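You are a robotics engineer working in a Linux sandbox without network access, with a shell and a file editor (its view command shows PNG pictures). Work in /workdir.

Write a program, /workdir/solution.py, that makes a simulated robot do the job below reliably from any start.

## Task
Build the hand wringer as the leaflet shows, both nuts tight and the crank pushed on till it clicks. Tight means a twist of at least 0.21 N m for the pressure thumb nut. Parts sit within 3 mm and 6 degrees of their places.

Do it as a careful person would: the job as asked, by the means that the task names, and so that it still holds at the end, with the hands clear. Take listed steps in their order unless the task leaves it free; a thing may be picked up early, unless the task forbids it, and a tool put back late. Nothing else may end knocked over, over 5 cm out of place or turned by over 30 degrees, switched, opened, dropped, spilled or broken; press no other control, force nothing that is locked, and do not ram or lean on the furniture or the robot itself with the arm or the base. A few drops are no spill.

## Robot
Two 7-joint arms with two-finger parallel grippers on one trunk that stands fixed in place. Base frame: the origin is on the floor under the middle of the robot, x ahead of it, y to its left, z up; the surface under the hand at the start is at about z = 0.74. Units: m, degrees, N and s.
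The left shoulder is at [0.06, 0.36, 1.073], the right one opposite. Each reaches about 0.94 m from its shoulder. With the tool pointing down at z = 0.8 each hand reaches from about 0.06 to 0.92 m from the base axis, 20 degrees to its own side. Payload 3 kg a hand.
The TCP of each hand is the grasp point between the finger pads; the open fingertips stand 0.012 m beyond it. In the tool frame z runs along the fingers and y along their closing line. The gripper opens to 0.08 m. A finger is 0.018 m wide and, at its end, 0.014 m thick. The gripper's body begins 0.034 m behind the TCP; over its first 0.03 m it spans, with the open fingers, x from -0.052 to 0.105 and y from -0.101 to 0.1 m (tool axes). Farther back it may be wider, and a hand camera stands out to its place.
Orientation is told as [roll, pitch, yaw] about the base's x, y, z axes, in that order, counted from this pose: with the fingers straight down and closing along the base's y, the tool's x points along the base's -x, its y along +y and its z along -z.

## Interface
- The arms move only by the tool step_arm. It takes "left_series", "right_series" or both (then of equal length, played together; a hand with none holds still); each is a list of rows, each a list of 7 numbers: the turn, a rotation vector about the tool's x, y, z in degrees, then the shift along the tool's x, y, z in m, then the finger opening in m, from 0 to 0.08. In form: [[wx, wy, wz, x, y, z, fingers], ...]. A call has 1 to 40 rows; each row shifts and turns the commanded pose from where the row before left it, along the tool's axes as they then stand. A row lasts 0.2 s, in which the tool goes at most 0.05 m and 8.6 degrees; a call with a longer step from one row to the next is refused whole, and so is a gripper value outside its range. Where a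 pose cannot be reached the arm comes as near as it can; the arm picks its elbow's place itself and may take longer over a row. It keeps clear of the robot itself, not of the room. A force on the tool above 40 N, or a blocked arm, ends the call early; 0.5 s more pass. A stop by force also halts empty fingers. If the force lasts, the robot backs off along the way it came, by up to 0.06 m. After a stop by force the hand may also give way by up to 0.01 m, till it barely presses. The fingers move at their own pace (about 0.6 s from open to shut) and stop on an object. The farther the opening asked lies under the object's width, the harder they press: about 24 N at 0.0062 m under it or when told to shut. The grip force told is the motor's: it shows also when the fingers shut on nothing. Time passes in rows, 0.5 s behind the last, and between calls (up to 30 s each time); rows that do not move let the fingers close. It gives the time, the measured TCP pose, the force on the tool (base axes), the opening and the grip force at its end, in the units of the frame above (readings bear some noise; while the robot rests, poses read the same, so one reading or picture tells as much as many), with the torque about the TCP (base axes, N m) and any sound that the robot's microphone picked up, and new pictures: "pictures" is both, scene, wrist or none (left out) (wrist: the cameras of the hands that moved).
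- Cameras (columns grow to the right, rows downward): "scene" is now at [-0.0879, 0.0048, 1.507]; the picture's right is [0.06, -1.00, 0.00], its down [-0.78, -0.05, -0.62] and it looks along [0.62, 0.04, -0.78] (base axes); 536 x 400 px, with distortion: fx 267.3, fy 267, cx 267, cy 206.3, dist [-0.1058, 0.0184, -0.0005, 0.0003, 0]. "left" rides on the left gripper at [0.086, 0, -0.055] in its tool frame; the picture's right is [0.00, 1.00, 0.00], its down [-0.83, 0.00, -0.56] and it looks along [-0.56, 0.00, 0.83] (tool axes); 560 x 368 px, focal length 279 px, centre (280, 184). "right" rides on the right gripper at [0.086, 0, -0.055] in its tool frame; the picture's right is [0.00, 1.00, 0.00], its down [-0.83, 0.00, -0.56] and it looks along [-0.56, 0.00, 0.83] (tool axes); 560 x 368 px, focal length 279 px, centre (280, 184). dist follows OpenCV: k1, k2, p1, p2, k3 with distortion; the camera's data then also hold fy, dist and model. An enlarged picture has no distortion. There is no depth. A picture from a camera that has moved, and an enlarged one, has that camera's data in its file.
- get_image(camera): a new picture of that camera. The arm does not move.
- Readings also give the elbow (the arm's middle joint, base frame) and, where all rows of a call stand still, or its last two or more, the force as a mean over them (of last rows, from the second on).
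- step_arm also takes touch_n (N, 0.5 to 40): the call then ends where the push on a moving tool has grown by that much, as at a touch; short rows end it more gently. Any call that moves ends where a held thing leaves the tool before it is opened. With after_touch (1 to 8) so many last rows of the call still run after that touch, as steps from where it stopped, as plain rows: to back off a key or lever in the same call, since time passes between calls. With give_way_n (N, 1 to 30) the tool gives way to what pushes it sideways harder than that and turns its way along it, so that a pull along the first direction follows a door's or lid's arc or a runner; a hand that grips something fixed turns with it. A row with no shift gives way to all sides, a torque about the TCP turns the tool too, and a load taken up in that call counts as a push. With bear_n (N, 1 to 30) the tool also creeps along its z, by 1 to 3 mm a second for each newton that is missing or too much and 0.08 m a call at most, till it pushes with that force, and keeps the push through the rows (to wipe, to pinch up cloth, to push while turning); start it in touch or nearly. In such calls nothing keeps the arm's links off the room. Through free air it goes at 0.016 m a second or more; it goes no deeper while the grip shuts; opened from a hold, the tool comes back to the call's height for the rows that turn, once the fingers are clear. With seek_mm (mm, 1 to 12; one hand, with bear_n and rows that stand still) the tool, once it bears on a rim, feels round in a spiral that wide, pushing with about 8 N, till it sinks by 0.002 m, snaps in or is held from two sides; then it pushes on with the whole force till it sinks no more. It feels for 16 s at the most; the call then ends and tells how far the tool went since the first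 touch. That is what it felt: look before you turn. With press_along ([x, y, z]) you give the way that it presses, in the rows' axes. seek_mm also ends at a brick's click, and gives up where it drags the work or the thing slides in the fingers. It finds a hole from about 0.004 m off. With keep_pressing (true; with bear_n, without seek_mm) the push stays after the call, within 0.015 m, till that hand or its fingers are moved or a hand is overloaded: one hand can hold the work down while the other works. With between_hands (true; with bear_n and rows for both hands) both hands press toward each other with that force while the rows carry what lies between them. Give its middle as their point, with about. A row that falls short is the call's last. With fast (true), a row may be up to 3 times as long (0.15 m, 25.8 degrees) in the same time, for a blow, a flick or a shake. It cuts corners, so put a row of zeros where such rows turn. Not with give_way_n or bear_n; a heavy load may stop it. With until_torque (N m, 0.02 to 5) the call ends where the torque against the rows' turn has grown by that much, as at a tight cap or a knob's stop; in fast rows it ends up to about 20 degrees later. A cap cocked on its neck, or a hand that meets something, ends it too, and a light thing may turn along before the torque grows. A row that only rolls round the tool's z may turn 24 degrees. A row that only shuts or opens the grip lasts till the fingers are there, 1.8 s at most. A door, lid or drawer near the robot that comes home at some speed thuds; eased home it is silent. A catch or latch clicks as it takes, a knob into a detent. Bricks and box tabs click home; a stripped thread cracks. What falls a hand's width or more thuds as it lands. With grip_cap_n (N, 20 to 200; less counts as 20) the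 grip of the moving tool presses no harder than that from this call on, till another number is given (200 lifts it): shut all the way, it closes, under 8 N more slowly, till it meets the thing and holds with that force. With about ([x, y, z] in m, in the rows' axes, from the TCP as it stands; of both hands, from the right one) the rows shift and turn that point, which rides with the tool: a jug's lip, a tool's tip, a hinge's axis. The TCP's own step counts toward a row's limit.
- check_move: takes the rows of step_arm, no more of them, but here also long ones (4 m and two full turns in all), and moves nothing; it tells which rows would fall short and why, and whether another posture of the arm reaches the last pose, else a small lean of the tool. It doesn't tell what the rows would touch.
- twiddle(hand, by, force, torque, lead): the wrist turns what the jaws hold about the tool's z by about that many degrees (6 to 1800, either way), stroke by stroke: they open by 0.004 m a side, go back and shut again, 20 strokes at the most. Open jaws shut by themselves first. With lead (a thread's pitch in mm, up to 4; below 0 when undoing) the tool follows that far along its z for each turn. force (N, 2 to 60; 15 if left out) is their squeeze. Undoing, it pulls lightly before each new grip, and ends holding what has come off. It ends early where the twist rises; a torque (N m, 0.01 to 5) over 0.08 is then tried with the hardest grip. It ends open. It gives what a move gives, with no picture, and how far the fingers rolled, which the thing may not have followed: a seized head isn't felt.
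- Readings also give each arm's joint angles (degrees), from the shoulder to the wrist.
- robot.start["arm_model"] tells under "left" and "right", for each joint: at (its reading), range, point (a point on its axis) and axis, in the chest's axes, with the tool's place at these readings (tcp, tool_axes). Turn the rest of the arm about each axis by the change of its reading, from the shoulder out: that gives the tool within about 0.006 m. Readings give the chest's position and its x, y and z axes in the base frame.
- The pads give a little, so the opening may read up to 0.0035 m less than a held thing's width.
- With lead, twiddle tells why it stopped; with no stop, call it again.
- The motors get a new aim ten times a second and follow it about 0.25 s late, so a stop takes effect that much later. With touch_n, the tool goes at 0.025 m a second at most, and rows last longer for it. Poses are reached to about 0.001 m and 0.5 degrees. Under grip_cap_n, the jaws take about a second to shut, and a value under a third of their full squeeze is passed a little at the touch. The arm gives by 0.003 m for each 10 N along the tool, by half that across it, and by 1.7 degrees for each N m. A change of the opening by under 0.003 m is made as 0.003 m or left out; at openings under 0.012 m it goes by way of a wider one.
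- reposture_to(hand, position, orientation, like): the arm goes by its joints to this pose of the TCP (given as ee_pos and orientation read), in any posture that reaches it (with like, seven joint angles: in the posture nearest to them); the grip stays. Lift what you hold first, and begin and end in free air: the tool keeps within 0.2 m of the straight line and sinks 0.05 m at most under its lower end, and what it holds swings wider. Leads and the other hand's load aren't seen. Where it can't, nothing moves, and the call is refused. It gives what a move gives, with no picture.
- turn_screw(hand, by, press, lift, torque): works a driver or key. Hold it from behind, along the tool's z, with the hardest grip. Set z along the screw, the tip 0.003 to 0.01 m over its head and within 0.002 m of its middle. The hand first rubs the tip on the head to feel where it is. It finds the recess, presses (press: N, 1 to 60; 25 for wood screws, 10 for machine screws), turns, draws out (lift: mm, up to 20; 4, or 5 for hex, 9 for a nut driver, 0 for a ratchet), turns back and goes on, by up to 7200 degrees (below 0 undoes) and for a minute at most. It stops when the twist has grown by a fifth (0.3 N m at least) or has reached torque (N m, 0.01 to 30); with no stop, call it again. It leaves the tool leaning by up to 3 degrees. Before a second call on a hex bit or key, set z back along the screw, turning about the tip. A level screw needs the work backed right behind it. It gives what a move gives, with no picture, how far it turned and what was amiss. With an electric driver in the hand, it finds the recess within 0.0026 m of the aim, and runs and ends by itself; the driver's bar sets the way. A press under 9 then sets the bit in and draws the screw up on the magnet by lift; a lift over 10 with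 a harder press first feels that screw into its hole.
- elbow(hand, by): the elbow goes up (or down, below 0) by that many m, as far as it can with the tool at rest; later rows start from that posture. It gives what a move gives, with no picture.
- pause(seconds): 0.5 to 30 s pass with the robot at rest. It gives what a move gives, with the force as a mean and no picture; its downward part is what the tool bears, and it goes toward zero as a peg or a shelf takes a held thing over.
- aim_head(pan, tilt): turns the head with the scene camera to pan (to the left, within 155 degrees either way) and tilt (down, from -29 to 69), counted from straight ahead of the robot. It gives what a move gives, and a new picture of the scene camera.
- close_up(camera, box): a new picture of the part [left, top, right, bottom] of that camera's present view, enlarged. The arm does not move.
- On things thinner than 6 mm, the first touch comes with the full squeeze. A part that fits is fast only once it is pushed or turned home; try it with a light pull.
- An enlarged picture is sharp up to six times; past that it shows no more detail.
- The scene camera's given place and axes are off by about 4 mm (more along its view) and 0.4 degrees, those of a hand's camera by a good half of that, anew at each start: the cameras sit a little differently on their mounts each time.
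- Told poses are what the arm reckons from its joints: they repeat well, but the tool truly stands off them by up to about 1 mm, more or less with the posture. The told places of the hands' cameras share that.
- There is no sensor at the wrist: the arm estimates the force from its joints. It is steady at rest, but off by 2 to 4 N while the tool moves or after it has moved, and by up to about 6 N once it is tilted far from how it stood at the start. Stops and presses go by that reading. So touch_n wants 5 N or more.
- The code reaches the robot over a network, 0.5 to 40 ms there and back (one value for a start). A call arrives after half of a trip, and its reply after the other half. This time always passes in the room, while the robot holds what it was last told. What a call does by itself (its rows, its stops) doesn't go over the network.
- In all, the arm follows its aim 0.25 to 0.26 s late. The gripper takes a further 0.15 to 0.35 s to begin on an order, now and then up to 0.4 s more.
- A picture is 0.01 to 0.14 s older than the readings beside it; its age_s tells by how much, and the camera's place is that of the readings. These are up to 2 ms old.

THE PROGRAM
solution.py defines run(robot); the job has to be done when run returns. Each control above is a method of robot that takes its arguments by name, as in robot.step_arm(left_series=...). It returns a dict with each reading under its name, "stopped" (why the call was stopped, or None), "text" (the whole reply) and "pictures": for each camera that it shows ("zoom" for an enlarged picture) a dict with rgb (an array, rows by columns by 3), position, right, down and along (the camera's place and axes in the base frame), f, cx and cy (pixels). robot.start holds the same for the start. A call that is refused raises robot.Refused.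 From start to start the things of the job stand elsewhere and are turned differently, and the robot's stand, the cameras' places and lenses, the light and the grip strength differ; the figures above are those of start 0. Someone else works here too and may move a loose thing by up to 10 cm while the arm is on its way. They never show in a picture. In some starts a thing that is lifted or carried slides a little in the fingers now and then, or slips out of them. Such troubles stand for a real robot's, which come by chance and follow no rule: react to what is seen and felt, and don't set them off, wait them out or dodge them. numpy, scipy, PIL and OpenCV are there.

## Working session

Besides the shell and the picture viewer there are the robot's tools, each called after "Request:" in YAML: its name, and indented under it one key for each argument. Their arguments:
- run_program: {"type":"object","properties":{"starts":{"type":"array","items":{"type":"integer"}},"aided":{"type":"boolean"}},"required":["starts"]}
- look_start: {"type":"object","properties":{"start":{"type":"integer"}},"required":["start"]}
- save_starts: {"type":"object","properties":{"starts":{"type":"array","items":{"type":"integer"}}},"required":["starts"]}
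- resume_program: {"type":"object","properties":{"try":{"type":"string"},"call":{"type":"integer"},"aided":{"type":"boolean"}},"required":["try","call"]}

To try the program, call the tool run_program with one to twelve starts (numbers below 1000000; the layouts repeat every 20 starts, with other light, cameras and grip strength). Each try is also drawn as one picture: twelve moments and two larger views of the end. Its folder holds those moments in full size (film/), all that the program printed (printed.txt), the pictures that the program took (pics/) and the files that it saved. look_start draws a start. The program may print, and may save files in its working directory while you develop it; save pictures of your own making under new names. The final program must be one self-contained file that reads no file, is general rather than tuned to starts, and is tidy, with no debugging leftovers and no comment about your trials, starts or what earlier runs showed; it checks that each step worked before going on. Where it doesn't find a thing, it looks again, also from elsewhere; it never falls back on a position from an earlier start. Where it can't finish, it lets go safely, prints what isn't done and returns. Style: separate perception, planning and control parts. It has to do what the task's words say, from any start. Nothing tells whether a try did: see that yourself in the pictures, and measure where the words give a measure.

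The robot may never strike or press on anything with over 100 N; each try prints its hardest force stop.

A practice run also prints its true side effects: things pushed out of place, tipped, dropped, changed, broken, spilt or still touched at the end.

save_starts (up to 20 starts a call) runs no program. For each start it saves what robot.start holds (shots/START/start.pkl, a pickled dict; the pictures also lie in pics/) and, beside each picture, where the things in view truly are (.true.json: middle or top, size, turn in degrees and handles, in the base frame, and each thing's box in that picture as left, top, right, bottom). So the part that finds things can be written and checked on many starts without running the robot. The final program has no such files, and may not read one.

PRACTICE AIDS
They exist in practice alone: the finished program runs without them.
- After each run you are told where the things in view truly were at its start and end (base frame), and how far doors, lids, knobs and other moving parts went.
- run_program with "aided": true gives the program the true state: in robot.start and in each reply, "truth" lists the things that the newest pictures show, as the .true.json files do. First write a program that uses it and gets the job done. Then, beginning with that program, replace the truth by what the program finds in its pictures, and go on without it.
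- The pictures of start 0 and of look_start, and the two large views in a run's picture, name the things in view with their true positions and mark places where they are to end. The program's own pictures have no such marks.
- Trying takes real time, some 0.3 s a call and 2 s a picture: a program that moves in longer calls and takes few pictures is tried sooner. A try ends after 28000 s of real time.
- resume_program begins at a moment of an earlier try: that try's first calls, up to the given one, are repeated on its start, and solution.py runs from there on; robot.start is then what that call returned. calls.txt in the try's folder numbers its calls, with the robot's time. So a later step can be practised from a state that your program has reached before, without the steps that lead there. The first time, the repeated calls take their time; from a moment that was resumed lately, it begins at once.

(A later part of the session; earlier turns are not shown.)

View /tmp/a.png

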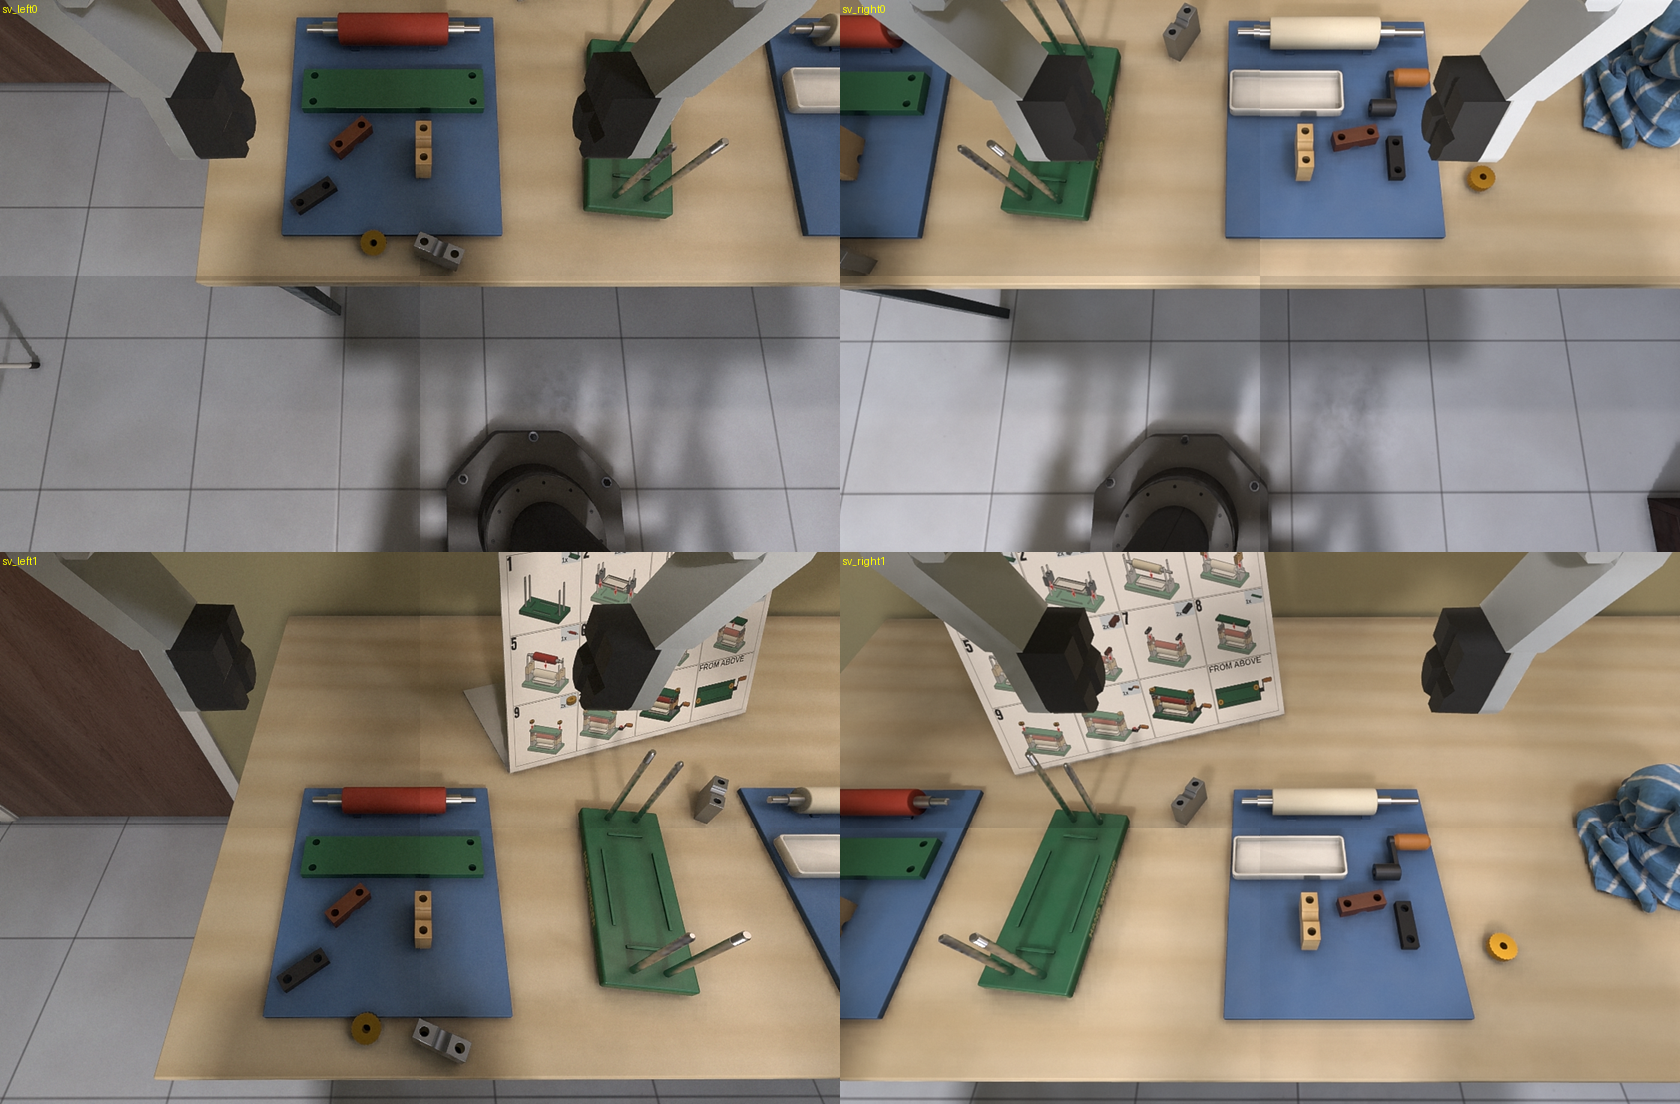

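```bash
cd /workdir && ls -la . src dev runs
```

```text
.:
total 44
drwxr-xr-x  9 agent agent 4096 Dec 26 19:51 .
drwxr-xr-x 22 root  root  4096 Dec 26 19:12 ..
drwxr-xr-x  2 agent agent 4096 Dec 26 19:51 dev
drwxr-xr-x  2 agent agent 4096 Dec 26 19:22 notes
drwxr-xr-x  2 agent agent 4096 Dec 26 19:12 pics
drwxr-xr-x 13 agent agent 4096 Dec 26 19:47 runs
drwxr-xr-x 22 agent agent 4096 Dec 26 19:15 shots
-rw-r--r--  1 agent agent 4176 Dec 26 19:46 solution.py
drwxr-xr-x  2 agent agent 4096 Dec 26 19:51 src
drwxr-xr-x  3 agent agent 4096 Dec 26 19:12 start0

dev:
total 32
drwxr-xr-x 2 agent agent 4096 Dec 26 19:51 .
drwxr-xr-x 9 agent agent 4096 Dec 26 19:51 ..
-rw-r--r-- 1 agent agent 1145 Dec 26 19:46 e1.py
-rw-r--r-- 1 agent agent  847 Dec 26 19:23 e_common.py
-rw-r--r-- 1 agent agent 2232 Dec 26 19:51 lib.py
-rw-r--r-- 1 agent agent  544 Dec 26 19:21 meas.py
-rwxr-xr-x 1 agent agent  725 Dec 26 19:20 mont.py
-rw-r--r-- 1 agent agent 3031 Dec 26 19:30 x_base.py

runs:
total 52
drwxr-xr-x 13 agent agent 4096 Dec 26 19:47 .
drwxr-xr-x  9 agent agent 4096 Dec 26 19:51 ..
drwxr-xr-x  4 agent agent 4096 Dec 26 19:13 001_start0
drwxr-xr-x  4 agent agent 4096 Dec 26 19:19 003_start0
drwxr-xr-x  4 agent agent 4096 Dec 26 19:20 004_start0
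drwxr-xr-x  4 agent agent 4096 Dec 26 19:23 005_start0
drwxr-xr-x  4 agent agent 4096 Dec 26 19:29 006_start0
drwxr-xr-x  4 agent agent 4096 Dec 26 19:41 007_start0
drwxr-xr-x  4 agent agent 4096 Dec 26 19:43 008_start0
drwxr-xr-x  4 agent agent 4096 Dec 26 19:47 009_start18
drwxr-xr-x  4 agent agent 4096 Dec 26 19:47 009_start2
drwxr-xr-x  4 agent agent 4096 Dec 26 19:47 009_start5
drwxr-xr-x  4 agent agent 4096 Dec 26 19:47 009_start7

src:
total 44
drwxr-xr-x 2 agent agent  4096 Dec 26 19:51 .
drwxr-xr-x 9 agent agent  4096 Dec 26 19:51 ..
-rw-r--r-- 1 agent agent  5873 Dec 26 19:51 00_geometry.py
-rw-r--r-- 1 agent agent  9703 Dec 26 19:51 10_models.py
-rw-r--r-- 1 agent agent 12863 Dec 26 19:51 20_vision.py
```

```bash
cd /workdir && cat src/00_geometry.py src/10_models.py
```

```text
"""Builds the hand wringer of the leaflet with a two-armed robot.

Sections: geometry, models, perception, planning, control, the job.
A pose is a 4x4 matrix in the base frame; lengths are in m unless a table says mm.
"""
import itertools
from dataclasses import dataclass, field

import cv2
import numpy as np
from scipy.optimize import least_squares
from scipy.spatial.transform import Rotation

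cv2.setNumThreads(1)

# ---------------------------------------------------------------- geometry

MM = 1e-3
X, Y, Z = np.eye(3)


def shift(vector):
    pose = np.eye(4)
    pose[:3, 3] = vector
    return pose


def turn(axis, degrees):
    pose = np.eye(4)
    pose[:3, :3] = cv2.Rodrigues(np.radians(degrees) * np.asarray(axis, float))[0]
    return pose


def at_mm(x=0.0, y=0.0, z=0.0):
    return shift(np.array([x, y, z]) * MM)


def inverse(pose):
    result = np.eye(4)
    result[:3, :3] = pose[:3, :3].T
    result[:3, 3] = -pose[:3, 3] @ pose[:3, :3]
    return result


def apply(pose, points):
    return points @ pose[:3, :3].T + pose[:3, 3]


def unit(vectors):
    return vectors / (np.linalg.norm(vectors, axis=-1, keepdims=True) + 1e-12)


def moved_to(pose, position):
    result = pose.copy()
    result[:3, 3] = position
    return result


def turned(pose, axis, degrees):
    """The pose turned about its own origin, round an axis given in the base frame."""
    return moved_to(turn(axis, degrees) @ pose, pose[:3, 3])


def nudged(pose, step):
    """The pose after a step (shift, rotation vector) along the base axes."""
    return shift(step[:3]) @ turned(pose, step[3:], np.degrees(1.0))


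def difference(pose, reference):
    """The step that takes reference to pose."""
    rotation = Rotation.from_matrix(pose[:3, :3] @ reference[:3, :3].T)
    return np.r_[pose[:3, 3] - reference[:3, 3], rotation.as_rotvec()]


def distance(pose, other):
    return float(np.linalg.norm(pose[:3, 3] - other[:3, 3]))


def angle(pose, other):
    cosine = (np.sum(pose[:3, :3] * other[:3, :3]) - 1) / 2
    return float(np.degrees(np.arccos(np.clip(cosine, -1, 1))))


def heading(vector):
    return float(np.degrees(np.arctan2(vector[1], vector[0])))


def steps(low, high, step):
    """Evenly spaced values from low to high, no farther apart than step."""
    return np.linspace(low, high, int(np.ceil((high - low) / step - 1e-9)) + 1)


def grid(*axes):
    return np.stack(np.meshgrid(*axes, indexing="ij"), -1).reshape(-1, len(axes))


def thinned(array, count):
    return array[np.linspace(0, len(array) - 1, min(count, len(array))).astype(int)]


@dataclass(eq=False)
class Solid:
    """A box, or (round) a cylinder along its own z."""
    pose: np.ndarray
    half: np.ndarray
    round: bool = False

    def placed(self, pose):
        return Solid(pose @ self.pose, self.half, self.round)

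    def local(self, points):
        return (points - self.pose[:3, 3]) @ self.pose[:3, :3]

    def gap(self, points):
        """Signed distance of the points from the surface."""
        local = self.local(points)
        over = np.abs(local) - self.half
        if self.round:
            over = np.stack([np.hypot(local[:, 0], local[:, 1]) - self.half[0], over[:, 2]], 1)
        return np.linalg.norm(np.maximum(over, 0), axis=1) + np.minimum(over.max(1), 0)

    def hides(self, points, eye, grown=-0.3 * MM):
        """Whether the solid lies between each point and the eye."""
        start, half = self.local(points), self.half + grown
        way = self.local(eye) - start + 1e-12
        low, high = (-half - start) / way, (half - start) / way
        enter, leave = np.minimum(low, high).max(1), np.maximum(low, high).min(1)
        if self.round:
            a = np.sum(way[:, :2] ** 2, 1)
            b = np.sum(way[:, :2] * start[:, :2], 1)
            square = b * b - a * (np.sum(start[:, :2] ** 2, 1) - half[0] ** 2)
            root = np.sqrt(np.maximum(square, 0))
            enter, leave = np.maximum(enter, (-b - root) / a), np.minimum(leave, (-b + root) / a)
        return np.maximum(enter, 0) < np.minimum(leave, 1)

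    def surface(self, spacing):
        """Points spread over the surface."""
        if self.round:
            around = steps(0, 2 * np.pi, min(spacing / self.half[0], np.pi / 4))[1:]
            turns, heights = grid(around, steps(-self.half[2], self.half[2], spacing)).T
            points = np.c_[self.half[0] * np.cos(turns), self.half[0] * np.sin(turns), heights]
        else:
            points = grid(*[steps(-h, h, spacing) for h in self.half])
            points = points[(np.abs(points) > self.half - 1e-9).any(1)]
        return apply(self.pose, points)

    def flanks(self, eye, spacing):
        """Points and tangents on the two lines that outline a cylinder seen from the eye."""
        seen, radius = self.local(eye), self.half[0]
        spread = np.arccos(min(1.0, radius / (np.hypot(seen[0], seen[1]) + 1e-9)))
        count = max(1, round(2 * self.half[2] / spacing))
        turns, heights = grid(np.arctan2(seen[1], seen[0]) + np.array([-spread, spread]),
                              ((np.arange(count) + 0.5) / count * 2 - 1) * self.half[2]).T
        points = np.c_[radius * np.cos(turns), radius * np.sin(turns), heights]
        return np.c_[apply(self.pose, points), np.tile(self.pose[:3, 2], (len(points), 1))]


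def box(x, y, z):
    """A box from its ranges in mm."""
    ranges = np.array([x, y, z], float) * MM
    return Solid(shift(ranges.mean(1)), np.abs(ranges[:, 1] - ranges[:, 0]) / 2)


def cylinder(start, end, radius):
    """A cylinder between two points, in mm."""
    start, end = np.array(start, float) * MM, np.array(end, float) * MM
    pose = shift((start + end) / 2)
    pose[:3, :3] = Rotation.align_vectors([unit(end - start)], [Z])[0].as_matrix()
    return Solid(pose, np.array([radius * MM, radius * MM, np.linalg.norm(end - start) / 2]), True)


# ---------------------------------------------------------------- models (tables in mm)

TABLE_Z = 0.74
BOARD_THICKNESS = 9 * MM
BED_TOP = 20
ROD_X, ROD_Y, TALL_ROD, SHORT_ROD = 98, 18, 149, 136
HOLE = 4.7
CRANK_THROW = 44
THREAD_PITCH = 1.25

# Colours are (log r/g, log g/b, log brightness) relative to the wood: mean, then spread.
WOOD = ((0.0, 0.0, 0.0), (0.04, 0.065, 0.35))
BLUE = ((-0.5, -0.58, -0.5), (0.17, 0.14, 0.5))
GREEN = ((-0.65, 0.11, -0.75), (0.25, 0.14, 0.6))
GREY = ((-0.08, -0.16, -0.4), (0.07, 0.08, 0.5))
TAN = ((0.07, 0.14, -0.1), (0.07, 0.1, 0.45))
BROWN = ((0.37, 0.06, -0.9), (0.15, 0.15, 0.5))
BLACK = ((-0.09, -0.19, -1.45), (0.1, 0.11, 0.45))
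BRASS = ((0.2, 0.95, -0.7), (0.13, 0.3, 0.7))
RED = ((0.8, 0.08, -0.75), (0.2, 0.15, 0.5))
WHITE = ((-0.09, -0.17, 0.25), (0.06, 0.07, 0.3))
CREAM = ((-0.08, -0.09, 0.2), (0.06, 0.06, 0.35))
ORANGE = ((0.34, 0.36, -0.4), (0.12, 0.17, 0.5))
PAPER = ((-0.07, -0.14, 0.1), (0.06, 0.07, 0.35))


def polyline(corners, spacing):
    """Points and tangents along the corners."""
    corners = np.array(corners, float)
    along = np.r_[0, np.cumsum(np.linalg.norm(np.diff(corners, axis=0), axis=1))]
    marks = steps(0, along[-1], spacing)
    points = np.stack([np.interp(marks, along, column) for column in corners.T], 1)
    return np.c_[(points[1:] + points[:-1]) / 2 * MM, unit(np.diff(points, axis=0))]


def arc(centre, first, second, radius, spacing, span=360):
    """Points and tangents on a circle that sets out from axis first toward axis second."""
    count = max(6, round(np.radians(span) * radius / spacing))
    turns = np.radians(span) * (np.arange(count)[:, None] + 0.5) / count
    points = np.array(centre) + radius * (np.cos(turns) * first + np.sin(turns) * second)
    return np.c_[points * MM, np.cos(turns) * second - np.sin(turns) * first]


def box_edges(x, y, z, spacing):
    corners = grid(x, y, z)
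    return [polyline([a, b], spacing) for a, b in itertools.combinations(corners, 2) if np.sum(a != b) == 1]


@dataclass(eq=False)
class Shape:
    """A kind of thing. Its first solid is the one that bears its colour."""
    name: str
    colour: tuple
    solids: list
    edges: list
    spacing: float
    rests: list = field(default_factory=lambda: [np.eye(4)])
    twins: list = field(default_factory=lambda: [np.eye(4), turn(Z, 180)])
    axis: np.ndarray = None

    def __post_init__(self):
        self.edges = np.vstack(self.edges)
        self.points = np.vstack([solid.surface(max(6, 2 * self.spacing) * MM) for solid in self.solids])
        self.size = float(np.ptp(self.points, axis=0).max())
        self.hull = self.solids[0].surface(self.size / 3)

    def resting(self, rest, yaw, x, y, level):
        """The pose in which it lies on a level surface."""
        pose = turn(Z, yaw) @ rest
        return moved_to(pose, [x, y, level - apply(pose, self.points)[:, 2].min()])

    def outline(self, pose, eye):
        """Points and tangents of the edges that show from the eye."""
        seen_from = apply(inverse(pose), eye)
        edges = np.vstack([self.edges] + [s.flanks(seen_from, self.spacing * MM) for s in self.solids if s.round])
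        for solid in self.solids:
            edges = edges[~solid.hides(edges[:, :3], seen_from)]
        return apply(pose, edges[:, :3]), edges[:, 3:] @ pose[:3, :3].T

    def nearest_twin(self, pose, reference):
        """Of the poses in which it looks the same, the one turned least from the reference."""
        poses = [pose @ twin for twin in self.twins]
        if self.axis is not None:
            poses = [p @ turn(self.axis, np.degrees(difference(inverse(p) @ reference, np.eye(4))[3:] @ self.axis))
                     for p in poses]
        return min(poses, key=lambda p: angle(p, reference))


FLIPS = [np.eye(4), turn(Z, 180), turn(X, 180), turn(Y, 180)]


def make_block(name, colour, height, grooves):
    """A block with x across its thickness; grooves lists its grooved faces (+1 top, -1 bottom)."""
    top, edges = height / 2, []
    for face in (-1, 1):
        z, gap = face * top, 6.5 if face in grooves else 0
        for side in (-1, 1):
            edges += [polyline([(-9, side * 27, z), (9, side * 27, z)], 1.5),
                      polyline([(face * 9, side * 27, -top), (face * 9, side * 27, top)], 1.5),
                      arc((0, side * ROD_Y, z), X, Y, HOLE, 1.2)]
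            edges += [polyline([(x, side * gap, z), (x, side * 27, z)], 1.5) for x in (-9, 9)]
            if gap:
                edges += [polyline([(-9, side * gap, z), (9, side * gap, z)], 3),
                          arc((side * 9, 0, z), Y, -face * Z, 6, 1.5, 180)]
    either_way_up = len(grooves) != 1
    rests = [np.eye(4), turn(Y, 90), turn(X, 90)] + ([] if either_way_up else [turn(X, 180)])
    return Shape(name, colour, [box((-9, 9), (-27, 27), (-top, top))], edges, 1.5, rests,
                 FLIPS if either_way_up else FLIPS[:2])


def make_roller(name, colour, long_end):
    """A roller along x, its longer shaft toward +x."""
    solids = [cylinder((-70, 0, 0), (70, 0, 0), 18)]
    edges = []
    for side, end in ((-1, 109), (1, long_end)):
        solids += [cylinder((side * 70, 0, 0), (side * 88, 0, 0), 7.5),
                   cylinder((side * 88, 0, 0), (side * (end - 1), 0, 0), 5)]
        edges += [arc((side * x, 0, 0), Y, Z, r, 1.0) for x, r in ((70, 17.8), (88, 7.4), (end - 0.5, 4.5))]
    return Shape(name, colour, solids, edges, 3, twins=FLIPS[:2 if long_end == 109 else 1], axis=X)


def make_bed():
    """The bed, with its origin on the table under its middle and the tall rods at (+, +) and (-, -)."""
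    solids = [box((-115, 115), (-50, 50), (0, BED_TOP))]
    edges = box_edges((-115, 115), (-50, 50), (0, BED_TOP), 3)
    for x, y in grid((-ROD_X, ROD_X), (-ROD_Y, ROD_Y)):
        top = TALL_ROD if x * y > 0 else SHORT_ROD
        solids.append(cylinder((x, y, BED_TOP), (x, y, top - 2), 4))
        edges += [arc((x, y, top), X, Y, 2.4, 1.0), arc((x, y, BED_TOP), X, Y, 4, 1.5)]
    return Shape("bed", GREEN, solids, edges, 3)


def make_tray():
    edges = []
    for side in (-1, 1):
        for inset, z in ((0, 7.5), (2, 7.5), (1, -7.5)):
            edges += [polyline([(-64, side * (28 - inset), z), (64, side * (28 - inset), z)], 3),
                      polyline([(side * (70 - inset), -22, z), (side * (70 - inset), 22, z)], 1.5)]
    return Shape("drip tray", WHITE, [box((-70, 70), (-28, 28), (-7.5, 7.5))], edges, 3)


def make_bar():
    edges = box_edges((-112, 112), (-27, 27), (-6, 6), 3)
    edges += [arc(centre, X, Y, HOLE, 1.0) for centre in grid((-ROD_X, ROD_X), (-ROD_Y, ROD_Y), (-6, 6))]
    return Shape("top bar", GREEN, [box((-112, 112), (-27, 27), (-6, 6))], edges, 3, twins=FLIPS)


def make_nut():
    edges = [arc((0, 0, z), X, Y, r, 1.0) for r in (4.2, 14.7) for z in (-7, 7)]
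    return Shape("thumb nut", BRASS, [cylinder((0, 0, -7), (0, 0, 7), 14.7)], edges, 1.0,
                 [np.eye(4), turn(X, 90)], [np.eye(4), turn(X, 180)], Z)


def make_crank():
    """The crank, with its origin in the middle of the handle and the hub's mouth toward -x."""
    hub = -CRANK_THROW
    solids = [cylinder((-19, 0, 0), (19, 0, 0), 10.5), cylinder((-54, hub, 0), (-23.5, hub, 0), 10.5),
              box((-29.5, -23.5), (hub, 0), (-6, 6)), cylinder((-29.5, 0, 0), (-23.5, 0, 0), 7.5)]
    edges = [arc((x, y, 0), Y, Z, r, 1.2) for x, y, r in
             ((-54, hub, 10.5), (-54, hub, 5.3), (-23.5, hub, 10.5), (-19, 0, 10.5), (19, 0, 10.5), (23, 0, 6.5))]
    edges += [polyline([(x, hub + 9, z), (x, -5, z)], 1.5) for x, z in grid((-29.5, -23.5), (-6, 6))]
    return Shape("crank", ORANGE, solids, edges, 1.5, [np.eye(4), turn(X, 180)], [np.eye(4)])


def make_board():
    ranges = (-130, 130), (-125, 125), (-4.5, 4.5)
    return Shape("board", BLUE, [box(*ranges)], box_edges(*ranges, 5), 5)


def make_leaflet():
    """The leaning card, its origin at the middle of its foot; it faces -x."""
    lean, ranges = turn(Y, 32), ((0, 2), (-205, 205), (0, 310))
    edges = np.vstack(box_edges(*ranges, 5))
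    edges = np.c_[apply(lean, edges[:, :3]), edges[:, 3:] @ lean[:3, :3].T]
    return Shape("leaflet", PAPER, [box(*ranges).placed(lean)], [edges], 5, twins=[np.eye(4)])


BED, TRAY, BAR, NUT, CRANK = make_bed(), make_tray(), make_bar(), make_nut(), make_crank()
BOARD, LEAFLET = make_board(), make_leaflet()
LOWER = make_block("lower bearing block", GREY, 38, (1,))
MIDDLE = make_block("middle bearing block", TAN, 36, (-1, 1))
UPPER = make_block("top bearing block", BROWN, 18, (-1,))
BUFFER = make_block("rubber buffer", BLACK, 12, ())
DRIVE_ROLLER = make_roller("cream drive roller", CREAM, 126)
TOP_ROLLER = make_roller("red top roller", RED, 109)
BLOCKS = (LOWER, MIDDLE, UPPER, BUFFER)
ROLLERS = (DRIVE_ROLLER, TOP_ROLLER)

# The hand in its tool frame.
HAND_BODY = [box((-21, 21), (-102, 102), (-52, -34)), box((-26, 30), (-104, 104), (-106, -52)),
             box((-52, -26), (-45, 45), (-94, -54)), box((72, 112), (-15, 15), (-88, -48)),
             box((30, 72), (-7, 7), (-100, -70)), box((-60, 60), (-95, 95), (-146, -106)),
             cylinder((0, 0, -290), (0, 0, -146), 48)]


def fingers(opening):
    inner = opening / MM / 2
    return [box((-half, half), (side * (inner + near), side * (inner + far)), z) for side in (-1, 1)
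            for half, near, far, z in ((9, 0, 14.5, (-6, 12)), (10, 3, 19, (-16, -6)), (11, 10, 26, (-34, -16)))]


@dataclass(eq=False)
class Thing:
    """One thing on the table, where it was last seen."""
    shape: Shape
    pose: np.ndarray
    quality: float = 0.0
    fitted: bool = False

    def solids(self):
        return [solid.placed(self.pose) for solid in self.shape.solids]
```

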